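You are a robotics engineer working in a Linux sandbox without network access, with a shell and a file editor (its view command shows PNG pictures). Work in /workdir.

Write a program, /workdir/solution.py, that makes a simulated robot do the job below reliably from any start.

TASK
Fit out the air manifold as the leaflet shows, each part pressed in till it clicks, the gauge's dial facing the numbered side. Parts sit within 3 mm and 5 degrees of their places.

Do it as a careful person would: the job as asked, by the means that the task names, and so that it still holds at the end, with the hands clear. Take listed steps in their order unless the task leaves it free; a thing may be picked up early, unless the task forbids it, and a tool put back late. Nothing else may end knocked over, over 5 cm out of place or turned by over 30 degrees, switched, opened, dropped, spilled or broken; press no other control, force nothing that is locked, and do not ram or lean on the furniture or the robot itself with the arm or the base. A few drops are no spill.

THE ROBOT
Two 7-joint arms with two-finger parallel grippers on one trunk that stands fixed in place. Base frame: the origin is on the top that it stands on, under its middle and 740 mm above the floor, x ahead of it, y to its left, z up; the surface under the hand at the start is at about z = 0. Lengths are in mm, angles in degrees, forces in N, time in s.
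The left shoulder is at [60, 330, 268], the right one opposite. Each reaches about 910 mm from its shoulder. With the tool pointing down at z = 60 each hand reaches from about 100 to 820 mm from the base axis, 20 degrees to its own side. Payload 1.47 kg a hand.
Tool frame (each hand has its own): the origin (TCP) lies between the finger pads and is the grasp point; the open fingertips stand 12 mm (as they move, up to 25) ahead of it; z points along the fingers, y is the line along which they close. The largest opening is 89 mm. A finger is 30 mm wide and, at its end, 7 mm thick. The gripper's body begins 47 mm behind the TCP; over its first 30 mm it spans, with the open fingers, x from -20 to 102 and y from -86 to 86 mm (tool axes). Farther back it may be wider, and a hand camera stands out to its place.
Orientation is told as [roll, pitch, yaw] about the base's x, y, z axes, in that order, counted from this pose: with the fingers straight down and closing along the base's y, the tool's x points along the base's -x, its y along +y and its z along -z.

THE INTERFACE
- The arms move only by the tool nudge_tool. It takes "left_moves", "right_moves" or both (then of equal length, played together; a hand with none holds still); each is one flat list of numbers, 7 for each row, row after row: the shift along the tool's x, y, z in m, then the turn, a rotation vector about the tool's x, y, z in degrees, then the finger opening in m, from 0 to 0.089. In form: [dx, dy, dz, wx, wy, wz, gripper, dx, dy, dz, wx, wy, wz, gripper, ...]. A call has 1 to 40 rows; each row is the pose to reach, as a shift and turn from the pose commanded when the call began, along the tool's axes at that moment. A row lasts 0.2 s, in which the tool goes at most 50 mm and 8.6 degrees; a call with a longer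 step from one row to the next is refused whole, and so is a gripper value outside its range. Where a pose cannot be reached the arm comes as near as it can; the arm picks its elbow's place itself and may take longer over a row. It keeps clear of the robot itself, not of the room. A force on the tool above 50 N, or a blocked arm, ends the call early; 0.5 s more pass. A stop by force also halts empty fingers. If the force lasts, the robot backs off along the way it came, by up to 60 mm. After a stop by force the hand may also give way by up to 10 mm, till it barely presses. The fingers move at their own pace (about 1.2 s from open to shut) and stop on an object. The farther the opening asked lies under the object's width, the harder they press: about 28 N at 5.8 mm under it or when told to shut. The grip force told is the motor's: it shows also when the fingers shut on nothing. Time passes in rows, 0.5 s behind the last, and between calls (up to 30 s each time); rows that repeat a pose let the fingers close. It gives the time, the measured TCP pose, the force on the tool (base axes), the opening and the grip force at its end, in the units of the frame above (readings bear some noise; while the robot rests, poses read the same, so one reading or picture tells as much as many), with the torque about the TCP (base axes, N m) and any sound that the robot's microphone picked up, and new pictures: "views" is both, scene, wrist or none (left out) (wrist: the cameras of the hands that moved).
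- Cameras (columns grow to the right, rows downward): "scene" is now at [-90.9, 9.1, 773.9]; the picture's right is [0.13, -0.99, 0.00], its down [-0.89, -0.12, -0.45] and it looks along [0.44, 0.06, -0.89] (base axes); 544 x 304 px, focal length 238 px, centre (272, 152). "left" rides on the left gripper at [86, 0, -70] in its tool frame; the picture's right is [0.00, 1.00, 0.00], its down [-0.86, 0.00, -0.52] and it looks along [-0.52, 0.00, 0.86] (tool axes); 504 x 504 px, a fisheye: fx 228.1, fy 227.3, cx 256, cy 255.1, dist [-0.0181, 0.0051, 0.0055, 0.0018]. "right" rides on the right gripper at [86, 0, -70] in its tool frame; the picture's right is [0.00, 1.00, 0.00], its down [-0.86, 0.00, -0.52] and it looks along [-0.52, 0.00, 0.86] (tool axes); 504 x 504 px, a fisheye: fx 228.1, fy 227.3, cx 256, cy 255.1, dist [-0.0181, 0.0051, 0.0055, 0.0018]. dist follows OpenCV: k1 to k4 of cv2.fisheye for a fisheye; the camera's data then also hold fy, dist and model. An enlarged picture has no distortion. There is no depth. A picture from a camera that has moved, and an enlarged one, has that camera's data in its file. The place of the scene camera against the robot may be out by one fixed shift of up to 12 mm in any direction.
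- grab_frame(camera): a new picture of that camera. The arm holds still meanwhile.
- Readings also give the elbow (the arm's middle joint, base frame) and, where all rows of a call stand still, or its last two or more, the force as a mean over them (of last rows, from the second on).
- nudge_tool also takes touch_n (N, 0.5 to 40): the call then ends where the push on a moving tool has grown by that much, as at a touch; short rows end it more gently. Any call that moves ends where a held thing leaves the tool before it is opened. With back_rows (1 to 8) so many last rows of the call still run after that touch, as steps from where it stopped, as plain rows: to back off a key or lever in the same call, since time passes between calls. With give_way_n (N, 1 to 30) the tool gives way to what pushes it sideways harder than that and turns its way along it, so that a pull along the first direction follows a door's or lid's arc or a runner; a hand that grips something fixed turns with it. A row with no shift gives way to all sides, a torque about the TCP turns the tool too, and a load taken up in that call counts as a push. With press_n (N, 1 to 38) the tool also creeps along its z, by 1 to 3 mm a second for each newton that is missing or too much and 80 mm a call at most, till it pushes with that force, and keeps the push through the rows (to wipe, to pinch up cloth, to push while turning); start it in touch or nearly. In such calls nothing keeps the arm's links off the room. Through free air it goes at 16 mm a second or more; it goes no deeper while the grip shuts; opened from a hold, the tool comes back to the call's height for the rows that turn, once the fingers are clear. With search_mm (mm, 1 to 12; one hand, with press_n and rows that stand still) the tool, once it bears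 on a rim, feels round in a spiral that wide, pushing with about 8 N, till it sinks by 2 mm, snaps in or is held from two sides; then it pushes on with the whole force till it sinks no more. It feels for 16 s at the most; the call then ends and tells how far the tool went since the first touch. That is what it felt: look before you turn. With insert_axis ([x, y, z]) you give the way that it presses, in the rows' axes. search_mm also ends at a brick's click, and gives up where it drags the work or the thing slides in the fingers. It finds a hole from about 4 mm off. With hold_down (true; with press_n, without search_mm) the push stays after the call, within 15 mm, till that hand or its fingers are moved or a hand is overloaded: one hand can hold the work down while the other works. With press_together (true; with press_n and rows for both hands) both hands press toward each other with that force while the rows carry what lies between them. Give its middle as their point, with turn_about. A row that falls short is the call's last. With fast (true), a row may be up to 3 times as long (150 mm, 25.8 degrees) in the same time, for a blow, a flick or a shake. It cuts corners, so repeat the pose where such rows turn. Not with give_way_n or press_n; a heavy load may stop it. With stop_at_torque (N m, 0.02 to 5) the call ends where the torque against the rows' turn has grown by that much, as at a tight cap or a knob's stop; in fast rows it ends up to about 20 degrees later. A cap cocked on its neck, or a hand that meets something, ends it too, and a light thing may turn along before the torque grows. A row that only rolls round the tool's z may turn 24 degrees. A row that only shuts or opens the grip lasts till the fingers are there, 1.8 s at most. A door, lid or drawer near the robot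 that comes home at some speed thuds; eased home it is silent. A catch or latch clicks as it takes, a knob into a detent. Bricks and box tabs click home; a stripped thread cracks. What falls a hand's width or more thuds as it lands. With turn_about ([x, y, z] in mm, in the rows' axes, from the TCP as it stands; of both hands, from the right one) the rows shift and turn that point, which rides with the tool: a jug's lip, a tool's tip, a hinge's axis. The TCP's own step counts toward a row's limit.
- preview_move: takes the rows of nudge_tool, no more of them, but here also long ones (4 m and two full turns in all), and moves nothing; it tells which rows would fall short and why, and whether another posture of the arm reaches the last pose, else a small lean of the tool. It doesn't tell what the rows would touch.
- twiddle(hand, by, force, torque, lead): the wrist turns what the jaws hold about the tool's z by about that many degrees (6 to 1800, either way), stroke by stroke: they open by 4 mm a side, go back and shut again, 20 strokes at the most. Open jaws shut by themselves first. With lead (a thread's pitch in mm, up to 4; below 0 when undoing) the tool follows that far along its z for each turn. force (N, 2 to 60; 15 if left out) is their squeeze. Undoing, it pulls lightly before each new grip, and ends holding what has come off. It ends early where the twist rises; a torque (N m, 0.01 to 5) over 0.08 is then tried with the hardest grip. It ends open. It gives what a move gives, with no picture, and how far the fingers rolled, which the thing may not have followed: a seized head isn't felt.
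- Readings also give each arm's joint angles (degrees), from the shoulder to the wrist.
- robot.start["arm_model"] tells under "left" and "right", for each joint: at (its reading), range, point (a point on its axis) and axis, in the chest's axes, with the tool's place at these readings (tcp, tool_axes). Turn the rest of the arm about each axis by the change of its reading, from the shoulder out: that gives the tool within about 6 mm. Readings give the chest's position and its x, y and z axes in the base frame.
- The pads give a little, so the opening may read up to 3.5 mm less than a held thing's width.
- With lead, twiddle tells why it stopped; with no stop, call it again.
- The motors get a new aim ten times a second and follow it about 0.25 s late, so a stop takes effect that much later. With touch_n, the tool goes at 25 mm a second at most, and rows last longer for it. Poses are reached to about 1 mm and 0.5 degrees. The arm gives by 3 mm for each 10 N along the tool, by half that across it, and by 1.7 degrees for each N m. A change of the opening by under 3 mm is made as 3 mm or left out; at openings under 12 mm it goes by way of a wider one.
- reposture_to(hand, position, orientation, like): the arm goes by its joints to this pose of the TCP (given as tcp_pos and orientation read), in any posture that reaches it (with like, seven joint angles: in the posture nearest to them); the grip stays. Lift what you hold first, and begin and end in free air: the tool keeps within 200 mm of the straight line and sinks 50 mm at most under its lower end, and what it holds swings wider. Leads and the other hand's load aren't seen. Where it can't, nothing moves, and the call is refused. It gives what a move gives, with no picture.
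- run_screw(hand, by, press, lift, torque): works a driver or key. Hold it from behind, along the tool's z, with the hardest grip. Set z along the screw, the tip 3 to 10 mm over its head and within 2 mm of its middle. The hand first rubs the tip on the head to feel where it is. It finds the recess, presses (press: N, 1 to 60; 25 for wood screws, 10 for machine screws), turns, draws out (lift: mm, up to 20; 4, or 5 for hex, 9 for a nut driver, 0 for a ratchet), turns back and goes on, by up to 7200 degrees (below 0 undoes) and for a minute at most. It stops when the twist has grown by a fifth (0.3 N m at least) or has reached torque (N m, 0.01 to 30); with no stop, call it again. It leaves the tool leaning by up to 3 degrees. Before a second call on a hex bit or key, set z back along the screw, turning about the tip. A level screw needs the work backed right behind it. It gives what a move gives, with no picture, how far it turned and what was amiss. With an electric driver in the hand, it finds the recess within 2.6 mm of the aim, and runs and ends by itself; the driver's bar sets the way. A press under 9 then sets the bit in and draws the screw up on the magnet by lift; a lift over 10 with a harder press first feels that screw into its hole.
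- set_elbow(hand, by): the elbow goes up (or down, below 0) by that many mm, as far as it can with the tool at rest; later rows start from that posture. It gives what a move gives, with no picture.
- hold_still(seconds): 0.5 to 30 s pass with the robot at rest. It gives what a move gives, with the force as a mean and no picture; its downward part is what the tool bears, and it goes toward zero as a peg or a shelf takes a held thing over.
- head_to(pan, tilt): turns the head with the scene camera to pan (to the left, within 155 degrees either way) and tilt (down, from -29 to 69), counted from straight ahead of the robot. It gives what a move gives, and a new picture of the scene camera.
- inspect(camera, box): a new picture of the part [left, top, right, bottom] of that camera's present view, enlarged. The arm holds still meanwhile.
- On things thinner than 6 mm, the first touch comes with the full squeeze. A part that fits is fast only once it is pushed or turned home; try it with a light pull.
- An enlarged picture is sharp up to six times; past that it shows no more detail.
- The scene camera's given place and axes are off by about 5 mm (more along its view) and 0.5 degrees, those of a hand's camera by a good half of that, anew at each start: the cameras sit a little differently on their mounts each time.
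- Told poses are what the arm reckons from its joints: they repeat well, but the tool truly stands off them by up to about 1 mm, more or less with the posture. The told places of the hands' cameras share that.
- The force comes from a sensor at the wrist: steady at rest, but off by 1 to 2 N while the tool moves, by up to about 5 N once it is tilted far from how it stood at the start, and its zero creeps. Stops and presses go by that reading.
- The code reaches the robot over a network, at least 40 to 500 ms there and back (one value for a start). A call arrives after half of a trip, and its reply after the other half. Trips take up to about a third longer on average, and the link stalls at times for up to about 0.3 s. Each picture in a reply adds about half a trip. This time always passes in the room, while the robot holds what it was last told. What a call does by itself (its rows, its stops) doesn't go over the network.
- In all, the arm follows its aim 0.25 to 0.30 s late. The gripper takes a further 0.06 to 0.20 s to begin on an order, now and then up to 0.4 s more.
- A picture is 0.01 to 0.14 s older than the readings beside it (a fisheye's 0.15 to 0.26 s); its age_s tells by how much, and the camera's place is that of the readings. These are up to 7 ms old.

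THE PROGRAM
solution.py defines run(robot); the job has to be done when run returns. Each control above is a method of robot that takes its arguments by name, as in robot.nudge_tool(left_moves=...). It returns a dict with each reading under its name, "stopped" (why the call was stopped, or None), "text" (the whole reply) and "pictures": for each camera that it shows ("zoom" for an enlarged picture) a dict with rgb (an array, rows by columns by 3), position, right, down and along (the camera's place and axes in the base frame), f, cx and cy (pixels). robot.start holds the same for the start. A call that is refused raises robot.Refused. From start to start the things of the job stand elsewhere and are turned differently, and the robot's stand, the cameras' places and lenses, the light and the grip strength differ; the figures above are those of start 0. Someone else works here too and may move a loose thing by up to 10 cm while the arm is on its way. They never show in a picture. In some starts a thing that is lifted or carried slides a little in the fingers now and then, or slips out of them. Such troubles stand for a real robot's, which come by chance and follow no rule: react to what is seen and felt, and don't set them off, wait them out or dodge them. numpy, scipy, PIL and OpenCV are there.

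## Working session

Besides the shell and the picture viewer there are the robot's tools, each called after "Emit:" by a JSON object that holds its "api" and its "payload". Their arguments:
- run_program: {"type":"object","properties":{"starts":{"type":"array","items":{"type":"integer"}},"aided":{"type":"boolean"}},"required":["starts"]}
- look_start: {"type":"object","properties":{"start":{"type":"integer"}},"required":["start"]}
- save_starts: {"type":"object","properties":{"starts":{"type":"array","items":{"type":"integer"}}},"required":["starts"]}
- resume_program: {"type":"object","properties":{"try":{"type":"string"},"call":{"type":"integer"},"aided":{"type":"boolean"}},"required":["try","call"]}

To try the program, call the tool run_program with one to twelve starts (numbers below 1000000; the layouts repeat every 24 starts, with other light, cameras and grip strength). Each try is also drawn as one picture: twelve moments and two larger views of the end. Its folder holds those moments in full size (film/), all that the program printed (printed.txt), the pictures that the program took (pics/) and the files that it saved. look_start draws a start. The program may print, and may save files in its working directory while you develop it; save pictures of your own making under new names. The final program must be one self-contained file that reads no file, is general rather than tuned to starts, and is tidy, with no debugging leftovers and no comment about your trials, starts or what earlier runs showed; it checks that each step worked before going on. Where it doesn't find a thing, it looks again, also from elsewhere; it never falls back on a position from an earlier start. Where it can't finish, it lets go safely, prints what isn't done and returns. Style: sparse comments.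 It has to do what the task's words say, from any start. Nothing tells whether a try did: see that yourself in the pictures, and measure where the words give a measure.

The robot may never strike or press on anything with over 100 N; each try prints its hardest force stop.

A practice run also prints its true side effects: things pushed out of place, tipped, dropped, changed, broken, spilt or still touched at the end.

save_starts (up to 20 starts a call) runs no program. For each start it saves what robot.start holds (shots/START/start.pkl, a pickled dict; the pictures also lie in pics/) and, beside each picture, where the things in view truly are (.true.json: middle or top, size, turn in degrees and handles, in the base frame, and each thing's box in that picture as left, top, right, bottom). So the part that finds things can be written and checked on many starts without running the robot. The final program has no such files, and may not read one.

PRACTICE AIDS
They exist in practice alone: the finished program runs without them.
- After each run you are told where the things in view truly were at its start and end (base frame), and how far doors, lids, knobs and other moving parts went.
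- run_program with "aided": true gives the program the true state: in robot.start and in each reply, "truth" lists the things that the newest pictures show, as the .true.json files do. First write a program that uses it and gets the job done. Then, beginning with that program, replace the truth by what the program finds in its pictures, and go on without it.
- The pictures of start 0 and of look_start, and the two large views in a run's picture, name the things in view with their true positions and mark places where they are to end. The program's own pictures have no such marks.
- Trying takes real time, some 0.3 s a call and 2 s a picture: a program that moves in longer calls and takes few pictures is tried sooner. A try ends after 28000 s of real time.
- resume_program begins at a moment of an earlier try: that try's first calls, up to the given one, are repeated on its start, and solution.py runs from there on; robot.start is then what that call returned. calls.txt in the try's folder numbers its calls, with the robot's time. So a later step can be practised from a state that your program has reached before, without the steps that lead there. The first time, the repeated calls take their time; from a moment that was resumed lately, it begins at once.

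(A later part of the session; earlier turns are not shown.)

```bash
cd /workdir; sed -n 290,560p src/f_job.py
```

```text
            R = swing(giver.load.T[:3, 2], axis)
            for roll in range(0, 360, 30):
                T = pose(R=turn(axis * roll) @ R)
                T = shifted(T, point - apply(T, giver.load.middle()))
                if T[2, 2] < 0.1 and T[0, 2] > -0.45 and T[1, 2] * giver.side < 0.2:
                    ways.append([T])
                    costs.append((point[2] - 150) / 40 + 2 * T[2, 2])
        ways, costs = np.array(ways), np.array(costs)
        clear = giver.tool_gap(ways[:, 0]) > 18
        ways, costs = ways[clear], costs[clear]
        best = {}
        for plan in giver.postures(ways, costs, seeds=3):
            best.setdefault(plan.way, plan.cost)
        for way in list(best)[:40]:
            offers, risks = self.offers(taker, giver, ways[way, 0])
            plans = taker.postures(offers, risks, alone=True, seeds=3)
            if plans:
                chosen.append((best[way] + plans[0].cost, way))
        if not chosen:
            raise Trouble("the hands cannot meet")
        first = [way for _, way in sorted(chosen)[:3]]
        giver.go(ways[first], np.arange(len(first)) * 3)
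        self.look_in_hand(giver)
        taker.grip(kind.width + 14)
        offers, risks = self.offers(taker, giver, giver.T)
        ready, target = offers[taker.go(offers, risks)]
        log("meet", giver.T[:3, 3], giver.T[:3, 2], target[:3, 2], sorted(chosen)[0])  #DEV

        planned = giver.T @ giver.load.T
        view = taker.look(apply(planned, kind.middle), kind.length / 2 + 14)
        across = axes(apply(planned, kind.middle) - view.eye, view.T[:3, 0]).T
        tries = [planned] + [T for _, T in search(view, kind.bodies, [planned], grid(3, 3, 0.6) @ across, 0.8, 2)]
        freedom = np.hstack([across * np.array([[1.5], [1.5], [0.2]]), np.zeros((3, 3))])
        T, score = max((refine([view], kind.bodies, T, freedom, 0.8) for T in tries), key=lambda f: f[1])
        log("taker", (T - planned)[:3, 3] @ taker.T[:3, :3], round(score, 2), true(kind, apply(T, kind.middle)))  #DEV
        T = T if score > 0.4 else planned
        target = T @ inverse(planned) @ target
        taker.slide(target @ pose((0, 0, kind.hold - kind.length - 6)))
        short = taker.feel(target, 4)
        log("   in", short, taker.T[:3, 3] - target[:3, 3], taker.force)  #DEV
        if short > 2.5:
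            raise Trouble("the hands touched before the part was between the fingers")
        taker.take(kind, T, kind.width)
        taker.load.use, taker.refuge = "head", None
        giver.let_go(6)
        giver.withdraw(giver.aim @ pose((0, 0, -60)))

    def offers(self, taker, giver, T):
        """The taker's ways to the part's head while the giver's tool is at this pose."""
        kind, held = giver.load.kind, T @ giver.load.T
        across = held[:3, 0] if kind is GAUGE else T[:3, 1]
        opening = kind.width + 14
        ways, risks = [], []
        for roll in (0, 180) if kind is GAUGE else (0, 90, 180, 270):
            R = axes(-held[:3, 2], across) @ turn(EZ * roll)
            target = pose(apply(held, EZ * kind.hold) - tip_depth(kind.width) * R[:, 2], R)
            way = np.array([target @ pose((0, 0, kind.hold - kind.length - 30)), target])
            spheres = carried(way, taker.tool_spheres(opening))
            gap = min(sphere_gap(spheres, carried(T[None], PALM)).min(), box_gap(spheres, self.room.boxes()).min(),
                      sphere_gap(spheres[:, :len(PALM)], carried(T[None], finger_spheres(giver.width + 13))).min())
            if gap > 8:
                ways.append(way)
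                risks.append(max(0, 30 - gap) / 3 + 3 * (roll % 180 > 0))
        return ways, risks

    def put_down(self, hand, number=None):
        """Sets the held part on a bare spot, where it can be taken up in the way that its port needs."""
        room, kind = self.room, hand.load.kind
        self.look_in_hand(hand)
        held = hand.T @ hand.load.T
        rests = kind.rests[:-1] + kind.upsets + [pose()]
        rest = max(rests, key=lambda T: T[2, 2] * held[2, 2] + (T[2, 1] * held[2, 1] if kind is GAUGE else 0)
                   + np.sqrt(abs((1 - T[2, 2] ** 2) * (1 - held[2, 2] ** 2))))
        up = held[:3, :3] @ (rest[2, :3] if kind is GAUGE or abs(rest[2, 2]) > 0.99 else
                             unit(held[2, :3] * (1, 1, 0)) * norm(rest[2, :2]) + rest[2, 2] * EZ)
        level = swing(up, EZ) @ held[:3, :3]
        level = pose(apply(rest, kind.middle)[2] * EZ - level @ kind.middle, level)
        spots = grid(190, 420, 12) + (270, room.middle / 2, 0)
        turns = np.array([pose(R=turn(EZ * yaw)) @ level for yaw in range(0, 360, 30)])
        outline = apply(turns, np.linspace(0, kind.length, 5)[:, None] * EZ)
        space = room.elbow_room(spots[:, None, None] + outline).min(2) - kind.solids[-1][0]
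        costs = np.maximum(0, 28 - space) + (norm(spots - (280, 0, 0)) / 40)[:, None] + np.where(space < 10, np.inf, 0)
        for _ in range(12):
            index = costs.min(1).argmin()
            options = np.flatnonzero(costs[index] < min(costs[index].min() + 6, np.inf))
            poses = [shifted(turns[k], spots[index]) for k in options]
            ways = [[lifted(hand, T), T] for T in (P @ inverse(hand.load.T) for P in poses)]
            good = [i for i, way in enumerate(ways) if hand.tool_gap(way[0][None])[0] > 10
                    and box_gap(carried(way[1][None], hand.tool_spheres()), room.things())[0] > 8]
            ways, own = [ways[i] for i in good], costs[index, options[good]]
            costs[norm(spots - spots[index]) < 40] = np.inf
            if not hand.postures(ways, own):
                continue
            load, hand.load = hand.load, None
            handy = not number or min(self.grasp_cost(h, Part(kind, poses[good[0]]), number, False) for h in self.hands) < 14
            hand.load = load
            if handy:
                way = hand.go(ways, own)
                hand.slide(shifted(ways[way][1], 12 * EZ))
                hand.feel(shifted(ways[way][1], -2 * EZ), 3)
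                room.loose.append(Part(kind, hand.T @ hand.load.T))
                hand.let_go()
                hand.withdraw(lifted(hand, hand.aim))
                return
        raise Trouble(f"there is no bare spot for the {kind.name}")

    # Fitting

    def look_at_port(self, hand, number):
        """Finds the block again from where the hand is; False if it is not where it was."""
        room = self.room
        view = hand.mask(hand.look(room.port(number, BLOCK_TOP + 8)[:3, 3], 52))
        if hand.load:
            view.usable[view.outline(apply(hand.T @ hand.load.T, hand.load.kind.skin))] = 0
        bodies, centre = room.block_bodies(), np.array([PORTS[number - 1], 0, BLOCK_TOP])
        tries = [room.block] + [T for _, T in search(view, bodies, [room.block], grid(6, 6, 1.2), 1.2, 2)]
        T, score = max((refine([view], bodies, T, np.diag([2, 2, 1, 0.2, 0.2, 0.5]), 1.5, centre) for T in tries),
                       key=lambda f: f[1])
        log("port", number, apply(T, centre) - apply(room.block, centre), round(yaw_of(T[:3, 0]) - yaw_of(room.block[:3, 0]), 2), round(score, 2))  #DEV
        if score > 0.3:
            room.block = shifted(flat(T), (apply(T, centre) - apply(flat(T), centre)) * (1, 1, 0))
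        return score > 0.3

    def insertion(self, hand, number, height, yaw):
        """The tool's pose that stands the held part in a port, the fingers turned by `yaw` from across the block."""
        port = self.room.port(number, height)
        if hand.load.kind is GAUGE:
            return port @ inverse(hand.load.T)
        R = swing(hand.load.T[:3, 2], -EZ)
        return port @ pose(R=turn(EZ * yaw) @ DOWN @ R) @ pose(-hand.load.T[:3, 3])

    def feel_rim(self, hand, number, yaw, view):
        """Touches the port's rim with the part's foot: one picture alone leaves its distance in doubt."""
        part, kind = hand.load, hand.load.kind
        rim = self.insertion(hand, number, kind.mouth, yaw) @ pose((0, 5, 0))
        hand.slide(shifted(rim, 14 * EZ))
        short = hand.feel(shifted(rim, -9 * EZ), 3, 3.0)
        log("   rim", round(short - 9, 1))  #DEV
        if short < 1:
            raise Trouble(f"the {kind.name} is not held as it seemed")
        touched, up = hand.T, hand.T[2, :3]
        hand.move(shifted(touched, 6 * EZ))

        def resting(T):
            return shifted(T, up * (kind.mouth - apply(touched @ T, kind.skin)[:, 2].min()))

        part.T = held_pose(view, part, hand.width, grid(14, 1.8, 0.6) @ axes(up, EX).T, resting, 0.1)

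    def insert(self, hand, number):
        """Sets the held part into its port, deep enough to stand by itself."""
        kind = hand.load.kind
        self.use(hand)
        yaws = [0] if kind is GAUGE else [flip + turned for turned in (0, 15, -15, 30, -30) for flip in (0, 180)]
        lows = [self.insertion(hand, number, kind.seat + 3, yaw) for yaw in yaws]
        ways = [[lifted(hand, T), T] for T in lows]
        yaw = yaws[hand.go(ways, [abs((yaw + 90) % 180 - 90) / 8 for yaw in yaws])]
        depth = kind.mouth - kind.seat - 2.5
        for _ in range(3):
            if not self.look_at_port(hand, number):
                raise Moved("the block is not where it was")
            view = self.look_in_hand(hand)
            if angle(hand.load.T[:3, 2], -EZ) > 22 or abs(hand.load.middle()[0]) > 14:
                raise Trouble(f"the {kind.name} has slid too far in the fingers")
            self.feel_rim(hand, number, yaw, view)
            mouth = self.insertion(hand, number, kind.mouth, yaw)
            hand.slide(shifted(mouth, 6 * EZ))
            hand.feel(shifted(mouth, 2 * EZ), 4, 2)
            short = hand.feel(shifted(mouth, -depth * EZ), 8, 2)
            log("   insert", round(depth - short, 1), "of", depth, (hand.T - mouth)[:3, 3] @ mouth[:3, :3])  #DEV
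            if short > 1.5:
                hand.seek(9, 3.5)
                log("   sought", (hand.T - mouth)[:3, 3] @ mouth[:3, :3])  #DEV
            if mouth[2, 3] - hand.T[2, 3] > depth - 1.5:
                self.placed = True
                if kind is GAUGE:
                    hand.press(32)
                hand.let_go(3)
                return hand.slide(shifted(hand.T, EZ * (kind.length - kind.hold + 10)))
            hand.slide(shifted(hand.T, (mouth[2, 3] - hand.T[2, 3] + 8) * EZ))
            hand.withdraw()
        raise Trouble(f"the {kind.name} does not go into port {number}")

    def press_home(self, hand, kind, number, force=35):
        """Presses a part that stands in its port with the shut fingertips, till it clicks."""
        top = self.room.port(number, kind.seat + kind.length)[:3, 3]
        home = pose(top + EZ * tip_depth(0), axes(-EZ, hand.T[:3, 0]))
        hand.grip(0)
        hand.slide(shifted(home, EZ * np.clip(hand.T[2, 3] - home[2, 3] - 3, 8, 18)))
        proud = hand.feel(shifted(home, -4 * EZ), 4) - 4
        log("   top", hand.T[:3, 3] - home[:3, 3], hand.force, hand.clicked)  #DEV
        if proud < -3:
            self.placed = False
            raise Lost(f"the {kind.name} is not in port {number}", top)
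        if not hand.clicked:
            proud = hand.press(force) - home[2, 3]
        log("HOME", kind.name, number, hand.clicked, round(proud, 1), hand.T[:2, 3] - home[:2, 3])  #DEV
        if not hand.clicked or proud > 1.8:
            raise Trouble(f"the {kind.name} has not clicked into port {number}")
        self.placed = False
        self.room.fitted.append((kind, number))
        hand.move(shifted(hand.T, 10 * EZ))
        hand.withdraw(lifted(hand, hand.aim))

    def candidate(self, kind):
        for doubt in (0, 0, 0.1, 0.1, 0.2):
            parts = [part for part in self.room.loose if part.kind is kind and part.score > max(0.2, kind.sure - doubt)]
            if parts:
                return max(parts, key=lambda part: part.score)
            self.survey(kind)
        raise Trouble(f"no {kind.name} is to be found")

    def advance(self, kind, number):
        """Takes the part one stage nearer to its port."""
        hand = next((hand for hand in self.hands if hand.load), None)
        if self.placed:
            self.press_home(self.busy, kind, number)
        elif hand is None:
            self.pick(self.candidate(kind), number)
        elif hand.load.use == "move":
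            self.put_down(hand, number)
        elif hand.load.use == "stem":
            self.hand_over(hand)
        else:
            hand.clicked = False
            self.insert(hand, number)

    def back_off(self):
        for hand in self.hands:
            if not hand.load and hand.refuge is not None and norm(hand.refuge[:3, 3] - hand.T[:3, 3]) > 3:
                hand.let_go(3)
            hand.withdraw()

    def fit(self, kind, number):
        trouble = None
        for _ in range(20):
            try:
                if trouble:
                    self.recover(trouble, kind)
                    trouble = None
                if (kind, number) in self.room.fitted:
                    return
                self.advance(kind, number)
            except Trouble as raised:
                trouble = raised
                log("TROUBLE", trouble)  #DEV
        raise trouble or Trouble(f"no hold on the {kind.name} would do")

    def recover(self, trouble, kind):
        self.back_off()
        if isinstance(trouble, Moved):
            self.find_block(self.measure_block)
        elif isinstance(trouble, Lost):
            self.survey(kind, trouble.place)
        else:
            for hand in self.hands:
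                if hand.load:
                    hand.load.use = "move"
```

```bash
cd /workdir; cat src/c_shape.py src/d_xroom.py
```

```text
# ---------------------------------------------------------------- the shapes of things

ANY, BRASS, BLUE, ORANGE, YELLOW, BRONZE, RED, STEEL, BLACK, PAPER = range(10)


def circle(radius, height, spacing):
    around = heading(np.linspace(0, 360, int(2 * np.pi * radius / spacing) + 4, endpoint=False))
    return radius * around + height * EZ, np.cross(EZ, around)


class Turned:
    """A body of revolution. Each corner of its outline is (radius, height, paint up to the next corner),
    with a last 0 where the corner shows only as part of the silhouette."""

    def __init__(self, *outline, T=np.eye(4)):
        self.T = T
        self.corners = np.array([c[:2] for c in outline], float)
        self.sides = np.roll(self.corners, -1, 0) - self.corners
        self.normals = unit(self.sides[:, ::-1] * (1, -1))
        rims = []
        for i, corner in enumerate(outline):
            if corner[0]:
                points, along = circle(*corner[:2], 2.0)
                faces = [n[0] * np.cross(along, EZ) + n[1] * EZ for n in self.normals[[i - 1, i]]]
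                rims.append((points, along, np.stack(faces, 1), np.full(len(points), len(corner) == 3)))
        self.rims = [np.concatenate(r) for r in zip(*rims)]
        spots = []
        for corner, side, normal, (_, _, paint, *_) in zip(self.corners, self.sides, self.normals, outline):
            count = int(round(norm(side) / 3.5))
            for share in (np.arange(count) + 0.5) / max(count, 1) if paint else ():
                points, along = circle(*corner + share * side, 3.5)
                spots.append(np.c_[points, normal[0] * np.cross(along, EZ) + normal[1] * EZ, [paint] * len(points)])
        self.spots = np.vstack(spots)
        tenths = np.round(self.corners * 10 + (0, 20)).astype(np.int32)
        section = cv2.fillPoly(np.zeros(tenths.max(0)[::-1] + 20, "u1"), [tenths], 1)
        self.solid = cv2.erode(section, np.ones((3, 3))) > 0

    def contains(self, points):
        row = np.clip(points[..., 2] * 10 + 20.5, 0, self.solid.shape[0] - 1).astype(int)
        return self.solid[row, np.minimum(norm(points[..., :2]) * 10 + 0.5, self.solid.shape[1] - 1).astype(int)]

    def edges(self, eye):
        points, along, faces, crisp = self.rims
        shown = crisp | (np.einsum("nfk,nk->nf", faces, eye - points).prod(1) < 0)
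        points, along = [points[shown]], [along[shown]]
        for (r, h), side, (out, up) in zip(self.corners, self.sides, self.normals):
            facing = (r - up / max(out, 1e-6) * (eye[2] - h)) / (norm(eye[:2]) + 1e-6)
            if out > 0.5 and abs(facing) < 1 and side[1] > 2:
                share = (np.arange(side[1] // 1.5) + 0.5)[:, None] / (side[1] // 1.5)
                for radial in heading(yaw_of(eye) + np.degrees(np.arccos(facing)) * np.array([1, -1])):
                    line = side[0] * radial + side[1] * EZ
                    points.append(r * radial + h * EZ + share * line)
                    along.append(np.tile(unit(line), (len(share), 1)))
        return np.vstack(points), np.vstack(along)


class Plate:
    """A box seen from above: the outline of its top face, and holes (x, y, radius) in it."""

    def __init__(self, half_x, half_y, height, paint, holes=(), spacing=4.0, T=np.eye(4)):
        self.T, self.box = T, slab(pose(), half_x, half_y, 0, height)
        rims = [(points + (x, y, 0), along) for x, y, r in holes for points, along in [circle(r, height, spacing / 2)]]
        for along, across, length, offset in ((EX, EY, half_x, half_y), (EY, EX, half_y, half_x)):
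            line = np.linspace(5 - length, length - 5, int(2 * length / spacing))[:, None] * along + height * EZ
            rims += [(line + s * offset * across, np.tile(along, (len(line), 1))) for s in (1, -1)]
        self.rims = [np.vstack(r) for r in zip(*rims)]
        grid = np.stack(np.meshgrid(*(np.linspace(4 - h, h - 4, int(h / spacing) + 2) for h in (half_x, half_y))), -1)
        grid = grid.reshape(-1, 2)
        for x, y, r in holes:
            grid = grid[norm(grid - (x, y)) > r + 2]
        self.spots = np.c_[grid, np.tile((height, 0, 0, 1, paint), (len(grid), 1))]

    def contains(self, points):
        return (np.abs(points - self.box.T[:3, 3]) < self.box.half - 0.2).all(-1)

    def edges(self, eye):
        return self.rims


Features = namedtuple("Features", "edges along spots paints")


def features(bodies, T, eye):
    """The edge points and the painted spots of the bodies that face the eye unhidden, in the base frame."""
    frames = [T @ body.T for body in bodies]
    edges, along, spots, paints = [], [], [], []
    for body, F in zip(bodies, frames):
        own_eye = apply(inverse(F), eye)
        points, tangents = body.edges(own_eye)
        squarely = (unit(own_eye - body.spots[:, :3]) * body.spots[:, 3:6]).sum(1)
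        facing = body.spots[squarely > np.where(body.spots[:, 6] == STEEL, 0.8 * squarely.max(), 0.35)]
        edges.append(apply(F, points))
        along.append(tangents @ F[:3, :3].T)
        spots.append(apply(F, facing[:, :3]))
        paints.append(facing[:, 6].astype(int))
    edges, along, spots, paints = map(np.concatenate, (edges, along, spots, paints))
    points = np.vstack([edges, spots])
    rays = points[:, None] + unit(eye - points)[:, None] * np.geomspace(0.6, 45, 16)[:, None]
    seen = ~np.any([body.contains(apply(inverse(F), rays)).any(1) for body, F in zip(bodies, frames)], 0)
    edge_seen, spot_seen = seen[:len(edges)], seen[len(edges):]
    return Features(edges[edge_seen], along[edge_seen], spots[spot_seen], paints[spot_seen])


def cartridge(r):
    return [Turned((r - 2.5, 0, ANY, 0), (r - 1.65, 0.7, BRASS), (r - 1.65, 2.8, ANY), (r - 1.65, 4.7, BRASS),
                   (r - 1.65, 8.2, ANY), (r - 1.65, 10.2, BRASS), (r - 1.65, 13.7, BRASS, 0), (r, 13.7, BRASS),
                   (r, 22.6, ANY), (r - 0.4, 23, BRASS, 0), (r - 3.75, 23, ANY), (r - 4.55, 21.9, BRASS),
                   (r - 4.55, 13, ANY), (r - 6.65, 11.6, BRASS), (r - 6.65, 0, BRASS))]


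def collet(r, paint):
    return [Turned((r - 3.2, 0, ANY, 0), (r - 2.3, 1.3, BRASS), (r - 2.3, 9.2, ANY, 0), (r, 9.2, paint),
                   (r, 16.2, ANY), (r - 0.8, 17, paint), (r - 3.3, 17, ANY), (r - 4.45, 15.8, paint),
                   (r - 4.45, 9, BRASS), (r - 4.45, 0, ANY))]


def lying(tilt, height, middle, roll=0):
    return pose((0, 0, height), turn(EY * tilt) @ turn(EZ * roll)) @ pose((0, 0, -middle))


class Kind:
    """One sort of part. Its origin is the foot of its stem, and its z points to its head.

    `solids` are (radius, from, to), the stem first. Taken from the head's end, the fingertips reach down to
    `hold` and close to `width`. `rests` are the ways it lies about, `upsets` those after a fall.
    `seat` is the height of its foot when fitted, and `mouth` that of the hole it goes into."""

    def __init__(self, name, bodies, paint, solids, hold, width, rests, upsets, seat, mouth):
        self.name, self.bodies, self.paint, self.solids = name, bodies, paint, solids
        self.hold, self.width, self.seat, self.mouth = hold, width, seat, mouth
        self.rests, self.upsets = rests, upsets
        self.neck, self.length = solids[0][2], solids[-1][2]
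        self.middle = EZ * self.length / 2
        self.sure = 0.33 if paint == STEEL else 0.44  # the score from which a sighting is trusted
        self.skin = np.vstack([apply(body.T, np.vstack([body.rims[0], body.spots[:, :3]])) for body in bodies])

    def boxes(self, T):
        boxes = [rod(T, *solid) for solid in self.solids]
        return boxes[:-1] + [rod(T @ DIAL, 19.6, 0, 20)] if self is GAUGE else boxes


class Part:
    """A part seen on the table, or held: then `T` is its pose in the tool frame."""

    def __init__(self, kind, T, score=1.0):
        self.kind, self.T, self.score = kind, T, score
        self.spoiled, self.use, self.resting = [], "move", True

    def middle(self):
        return apply(self.T, self.kind.middle)

    def spheres(self):
        along = [chain(r, 3, (0, 0, low + min(r, (high - low) / 2)), (0, 0, high - min(r, (high - low) / 2)))
                 for r, low, high in self.kind.solids]
        return carried(self.T[None], np.vstack(along))[0]


def ring(name, bodies, paint, r, stem, neck, length, seat, mouth):
    solids = [(stem, 0, neck), (r, neck, length)]
    upsets = [lying(180, length / 2, length / 2), lying(83, r - 0.4, length / 2)]
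    return Kind(name, bodies, paint, solids, neck + 0.5, 2 * r, [pose()], upsets, seat, mouth)


def plug(name, bodies, paint, solids, hold, width, rests, upsets=()):
    return Kind(name, bodies, paint, solids, hold, width, [*rests, pose((0, 0, 4.5))], list(upsets), 32, 55)


LARGE = ring("large cartridge", cartridge(14.05), BRASS, 14.05, 12.4, 13.7, 23, 24, 38)
SMALL = ring("small cartridge", cartridge(11.8), BRASS, 11.8, 10.15, 13.7, 23, 24, 38)
BLUE_COLLET = ring("blue collet", collet(11.75, BLUE), BLUE, 11.75, 9.5, 9.1, 17, 38, 47)
ORANGE_COLLET = ring("orange collet", collet(9.57, ORANGE), ORANGE, 9.57, 7.3, 9.1, 17, 38, 47)
HOSE_TAIL = plug("hose tail", [
    Turned((6, 0, ANY), (7, 0, STEEL), (7, 23.4, ANY), (9, 23.4, ANY), (9, 25, ANY), (5.6, 25, STEEL),
           (5.6, 39, ANY, 0), (6.4, 39, STEEL), (5.6, 45, ANY, 0), (6.4, 45, STEEL), (5.3, 51, ANY),
           (3.85, 51, ANY), (3.85, 24, ANY, 0), (6, 22, ANY, 0))],
    STEEL, [(7, 0, 23), (9, 23, 25), (6.4, 25, 51)], 29, 12.5, [lying(96, 9, 25.5)])
STOPPER = plug("stopper", [
    Turned((0, 0, YELLOW), (5.9, 0, ANY), (7.1, 1.2, YELLOW, 0), (7.1, 23.2, YELLOW), (9.9, 23.2, YELLOW),
           (9.9, 26, ANY), (8.3, 26, YELLOW, 0), (8.3, 41, ANY, 0), (7.8, 42, YELLOW), (0, 42, ANY))],
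    YELLOW, [(7, 0, 23), (9.9, 23, 26), (8.4, 26, 42)], 29, 16.8, [lying(83, 9.6, 21)], [lying(180, 21, 21)])
SILENCER = plug("silencer", [
    Turned((0, 0, BRASS), (4, 0, ANY), (5, 1, BRASS, 0), (5, 23, BRASS, 0), (8.6, 23, BRASS), (8.6, 31, ANY),
           (7.5, 31, BRONZE, 0), (5.5, 48, ANY), (4.5, 49, BRONZE, 0), (0, 49, ANY))],
    BRONZE, [(5, 0, 23), (9, 23, 31), (7.5, 31, 49)], 24, 16.5, [lying(90, 8, 24.5)])
# The gauge's dial faces along its y.
DIAL = pose((0, -10, 54.3), turn(EX * -90))
GAUGE = plug("gauge", [
    Turned((0, 0, BRASS), (4, 0, ANY), (5, 1, BRASS, 0), (5, 23, BRASS, 0), (7.5, 23, BRASS), (7.5, 31, ANY),
           (4, 31, BRASS, 0), (4, 36, ANY, 0), (0, 36, ANY)),
    Turned((0, 0, BLACK), (18.2, 0, ANY), (19.7, 1.5, BLACK), (19.7, 19.5, ANY), (17.5, 19.5, PAPER), (0, 19.5, ANY),
           T=DIAL)],
    BRASS, [(5, 0, 23), (8, 23, 35), (19.6, 35, 74)], 45, 20, [lying(90, 10, 37, -90), lying(90, 10, 37, 90)])
KINDS = (LARGE, SMALL, BLUE_COLLET, ORANGE_COLLET, HOSE_TAIL, STOPPER, SILENCER, GAUGE)

# The leaflet's steps: a kind of part and the number of its port.
STEPS = [(LARGE, 1), (LARGE, 2), (SMALL, 3), (LARGE, 4), (SMALL, 5),
         (BLUE_COLLET, 1), (BLUE_COLLET, 2), (ORANGE_COLLET, 3), (BLUE_COLLET, 4), (ORANGE_COLLET, 5),
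         (HOSE_TAIL, 1), (STOPPER, 2), (HOSE_TAIL, 4), (SILENCER, 5), (GAUGE, 3)]

# The block's x runs from port 1 to port 5; its numbered side faces along -y.
PORTS, BLOCK_TOP = np.arange(-80.0, 81, 40), 38.0
BLOCK = [Plate(101.5, 21.8, BLOCK_TOP, RED, [(x, 0, r) for x, r in zip(PORTS, (13.5, 13.5, 11.4, 13.5, 11.4))])]


# ---------------------------------------------------------------- what is known of the room

class Room:
    CORNER = np.array([-150.0, -800.0, 0.0])

    def __init__(self):
        self.trunk, self.fitted, self.loose = [], [], []
        self.cards = [slab(pose((1000, 0, 0)), 520, 2000, 0, 160), slab(pose((1000, 0, 0)), 470, 2000, 0, 280)]
        self.block = self.middle = None
        self.first_views, self.first_parts = [], []
        self.clutter = np.ones((900, 2000), bool)  # the table in 1 mm cells: not known to be bare

    def port(self, number, height):
        """The pose of a part in a port; a gauge so placed faces the numbered side."""
        return self.block @ pose((PORTS[number - 1], 0, height), turn(EZ * 180))

    def block_bodies(self):
        bodies = list(BLOCK)
        for kind, number in self.fitted:
            for body in kind.bodies:
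                bodies.append(copy.copy(body))
                bodies[-1].T = inverse(self.block) @ self.port(number, kind.seat) @ body.T
        return bodies

    def fixtures(self):
        y = self.middle or 0.0
        walls = [slab(pose((0, side * (max(520, side * y + 600) + 500), 0)), 2000, 500, 0, 2000) for side in (1, -1)]
        boxes = self.trunk + self.cards + walls + [slab(pose((1210, 0, 0)), 500, 2000, 0, 2000)]
        if self.block is not None:
            boxes += [slab(self.block, 102, 22.5, 0, BLOCK_TOP), slab(self.block, 102, 36, 0, 5),
                      slab(self.block @ pose((-104, 0, 0)), 5, 9, 0, 28)]
        return boxes + [box for kind, number in self.fitted for box in kind.boxes(self.port(number, kind.seat))]

    def things(self, but=None):
        parts = [part for part in self.loose if part is not but and part.score > 0.45]
        return self.fixtures() + [box for part in parts for box in part.kind.boxes(part.T)]

    def boxes(self):
        """What a travelling arm stays out of: the known things, and a layer for all the others."""
        if self.middle is None:
            return self.fixtures() + [slab(pose(), 2000, 2000, -200, 115)]
        beside = [slab(pose((0, self.middle + side * 1430, 0)), 2000, 1000, 0, 115) for side in (1, -1)]
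        return self.things() + beside + [slab(pose(), 2000, 2000, -200, 55)]

    def find(self, view, kind, middle, half, step, effort):
        """The parts of one kind that a view shows around a point of the table."""
        area = grid(half, half, step) + middle * (1, 1, 0)
        ground = np.c_[area + 3 * EZ, np.zeros(len(area))]
        area = area[(box_gap(ground[:, None], self.fixtures(), 5.0) > 1) & (area[:, 0] > -60)]
        area = area[view.sees(area + 9 * EZ)] if len(area) else area
        parts = spot(view, kind, area, step, effort) if len(area) else []
        return [part for part in parts if part.resting or not self.foreign(part)]

    def foreign(self, part):
        """Whether something of this colour, and no part of the job, lay there from the start."""
        place = part.middle()
        if any(norm((place - p)[:2]) < 25 for p in self.first_parts):
            return False
        spots = apply(part.T, part.kind.skin)
        for view in self.first_views:
            if view.sees(spots).all():
                shrink, _, paints = view.maps(place, 2.0)
                if sample(paints[part.kind.paint], (view.project(spots)[None] + 0.5) / shrink - 0.5).mean() > 0.15:
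                    return True
        return False

    def note_clutter(self, view, middle, half, but=None):
        edges = view.sharp_edges()
        if but:
            for radius, low, high in but.kind.solids:
                skin = but.kind.skin[(but.kind.skin[:, 2] > low - 0.5) & (but.kind.skin[:, 2] < high + 0.5)]
                edges[view.outline((apply(but.T, skin)[:, None] + 2.5 * heading(np.arange(0, 360, 45))).reshape(-1, 3))] = 0
        cells = np.round(grid(half, half, 1) + middle * (1, 1, 0) - self.CORNER)
        cells = cells[((cells[:, :2] >= 0) & (cells[:, :2] < self.clutter.shape)).all(1)]
        cells = cells[view.sees(cells + self.CORNER + 9 * EZ)]
        column, row = view.project(cells + self.CORNER + 9 * EZ).round().astype(int).T
        width = max(1, int(round(0.8 / view.grain(middle))))
        self.clutter[tuple(cells[:, :2].astype(int).T)] = cv2.dilate(edges.astype("u1"), np.ones((width, width)))[row, column]

    def elbow_room(self, points):
        """How far each point is, seen from above, from anything that lies on the table."""
        free = cv2.distanceTransform((~self.clutter).astype("u1"), cv2.DIST_L2, 5)
        cells = np.clip(np.round(points - self.CORNER)[..., :2], 0, np.subtract(free.shape, 1)).astype(int)
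        return free[cells[..., 0], cells[..., 1]]


# ---------------------------------------------------------------- grasps

# `use` is "head" for a hold that can insert the part, "stem" for one that can hand it over, else "move".
Grasp = namedtuple("Grasp", "T width opening use cost")


def centred(kind, T, width):
    """A part's pose in the tool frame once the pads have closed on it."""
    axis = T[:3, 2]
    if abs(axis[1]) > 0.8:
        return shifted(T, -apply(T, kind.middle)[1] * EY)
    held = np.array([0, 0, tip_depth(width) - 6])
    pivot = T[:3, 3] + axis * np.clip((held - T[:3, 3]) @ axis, 0, kind.length)
    R = swing(axis, axis * (1, 0, 1))
    if kind is GAUGE and abs(T[1, 1]) > 0.8:
        R = swing(R @ T[:3, 1], EY * np.sign(T[1, 1])) @ R
    elif kind is GAUGE and width > 30:
        pivot, R = apply(T @ DIAL, 10 * EZ), np.eye(3)
    return pose(pivot * (1, 0, 1) + R @ (T[:3, 3] - pivot), R @ T[:3, :3])


def grasp_at(tip, R, width, use, cost, floor=2.0):
    """Grasps with the middle of the fingertips at `tip`, raised to keep their corners off the table."""
    grasps = []
    for gap, extra in ((5.0, 0.0), (2.5, 1.5)):
        sag = PAD * abs(R[2, 0]) + (width / 2 + gap + 7) * abs(R[2, 1])
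        raised = tip + EZ * max(0.0, floor + sag - tip[2])
        grasps.append(Grasp(pose(raised - tip_depth(width) * R[:, 2], R), width, width + 2 * gap, use, cost + extra))
    return grasps


def end_grasps(part):
    """Holds along the axis of a part that stands on one of its ends."""
    kind, T = part.kind, part.T
    upright = T[2, 2] > 0
    depth, width = (kind.hold, kind.width) if upright else (min(kind.neck - 2, 15), 2 * kind.solids[0][0])
    down = -T[:3, 2] * np.sign(T[2, 2])
    rolls = (0, 180) if kind is GAUGE else range(0, 360, 15)
    grasps = []
    for roll in rolls:
        R = axes(down, T[:3, :3] @ heading(roll))
        for aside, tilt, higher in ((0, 0, 0), (4, 0, 0), (-4, 0, 0), (9, 0, 0), (-9, 0, 0), (0, 0, 3.5),
                                    (0, 15, 0), (0, -15, 0), (-5, 30, 0), (5, -30, 0)):
            use = ("head" if upright else "stem") if abs(aside) < 5 and not tilt and angle(down, -EZ) < 8 else "move"
            tip = apply(T, EZ * depth) + aside * R[:, 0] - higher * down
            grasps += grasp_at(tip, R @ turn(EY * tilt), width, use, abs(aside) / 2 + abs(tilt) / 6 + 2 * higher)
    return grasps


def side_grasps(part):
    """Holds from above on a part that lies on its side."""
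    kind, T = part.kind, part.T
    (stem, _, neck), (head, shoulder, length) = kind.solids[0], kind.solids[-1]
    thickest = max(r for r, _, _ in kind.solids)
    reach = min(neck - 4, kind.hold - 4)
    holds = [(reach - PAD, 0, 2 * stem, "stem", 0), (reach - PAD - 5, 0, 2 * stem, "stem", 3)]
    if kind is GAUGE:
        holds += [(54.5, yaw, 39.2, "move", 0) for yaw in range(-45, 46, 15)]
    else:
        holds += [(length / 2, 0, 2 * thickest, "move", 0), (length + 3, 0, 2 * head, "move", 2)]
        holds += [(length / 2, 90, length, "move", 3)]
    grasps = []
    for height, yaw, width, use, cost in holds:
        middle = apply(T, EZ * height)
        for flip in (0, 180):
            level = axes(-EZ, heading(yaw_of(T[:3, 2]) + yaw + flip))
            for tilt, lean, aside in ((0, 0, 0), (12, 0, 0), (-12, 0, 0), (0, 14, 0), (0, -14, 0), (0, 0, 9), (0, 0, -9)):
                R = level @ turn(EY * tilt) @ turn(EX * lean)
                if not aside or yaw == 90 or width > 30:
                    deep = apply(T, EZ * np.clip(height, 0, length))[2] - middle[2] - (2.5 if width > 30 else 6.5)
                    tip = middle - deep * R[:, 2] + aside * R[:, 0]
                    grasps += grasp_at(tip, R, width, use, cost + abs(tilt) / 4 + abs(lean) / 3 + abs(aside) / 4)
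    return grasps


def free_grasps(part, room, seen):
    """The grasps that keep clear of the room, with what they risk added to their cost."""
    grasps = end_grasps(part) if abs(part.T[2, 2]) > 0.75 else side_grasps(part)
    poses = np.array([g.T for g in grasps])
    fingers = np.array([apply(g.T, finger_spheres(g.opening)[:, :3]) for g in grasps])
    fingers = np.dstack([fingers, np.broadcast_to(finger_spheres(0)[:, 3], fingers.shape[:2])])
    things = room.things(part)
    finger_gap = box_gap(fingers, things, 4.0)
    palm_gap = np.minimum(box_gap(carried(poses, PALM), things + [slab(pose(), 2000, 2000, -200, 30)], 25.0),
                          box_gap(carried(poses @ pose((0, 0, -40)), PALM), things, 25.0))
    risk = np.maximum(0, 1 - finger_gap / 4) * 8 + np.maximum(0, 1 - palm_gap / 25) ** 2 * 12
    if seen:
        swept = np.array([apply(g.T, [(x, y * (g.opening / 2 + 7.5), tip_depth(g.opening))
                                      for x in np.linspace(-14, 14, 11) for y in np.linspace(-1, 1, 17)]) for g in grasps])
        room_left = room.elbow_room(swept) + np.maximum(0, swept[..., 2] - BOARD - 1) * 4
        risk += np.maximum(0, 1 - room_left.min(1) / 4) * 5 + np.minimum((room_left < 1).sum(1), 40) * 1.5
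    for T in part.spoiled:
        risk += 25 * np.exp(-(norm(poses[:, :3, 3] - T[:3, 3]) / 5) ** 2 - (1 - np.abs(poses[:, :3, 1] @ T[:3, 1])) * 25)
    return [g._replace(cost=g.cost + r) for g, r, a, b in zip(grasps, risk, finger_gap, palm_gap) if a > 0 and b > 5]
```

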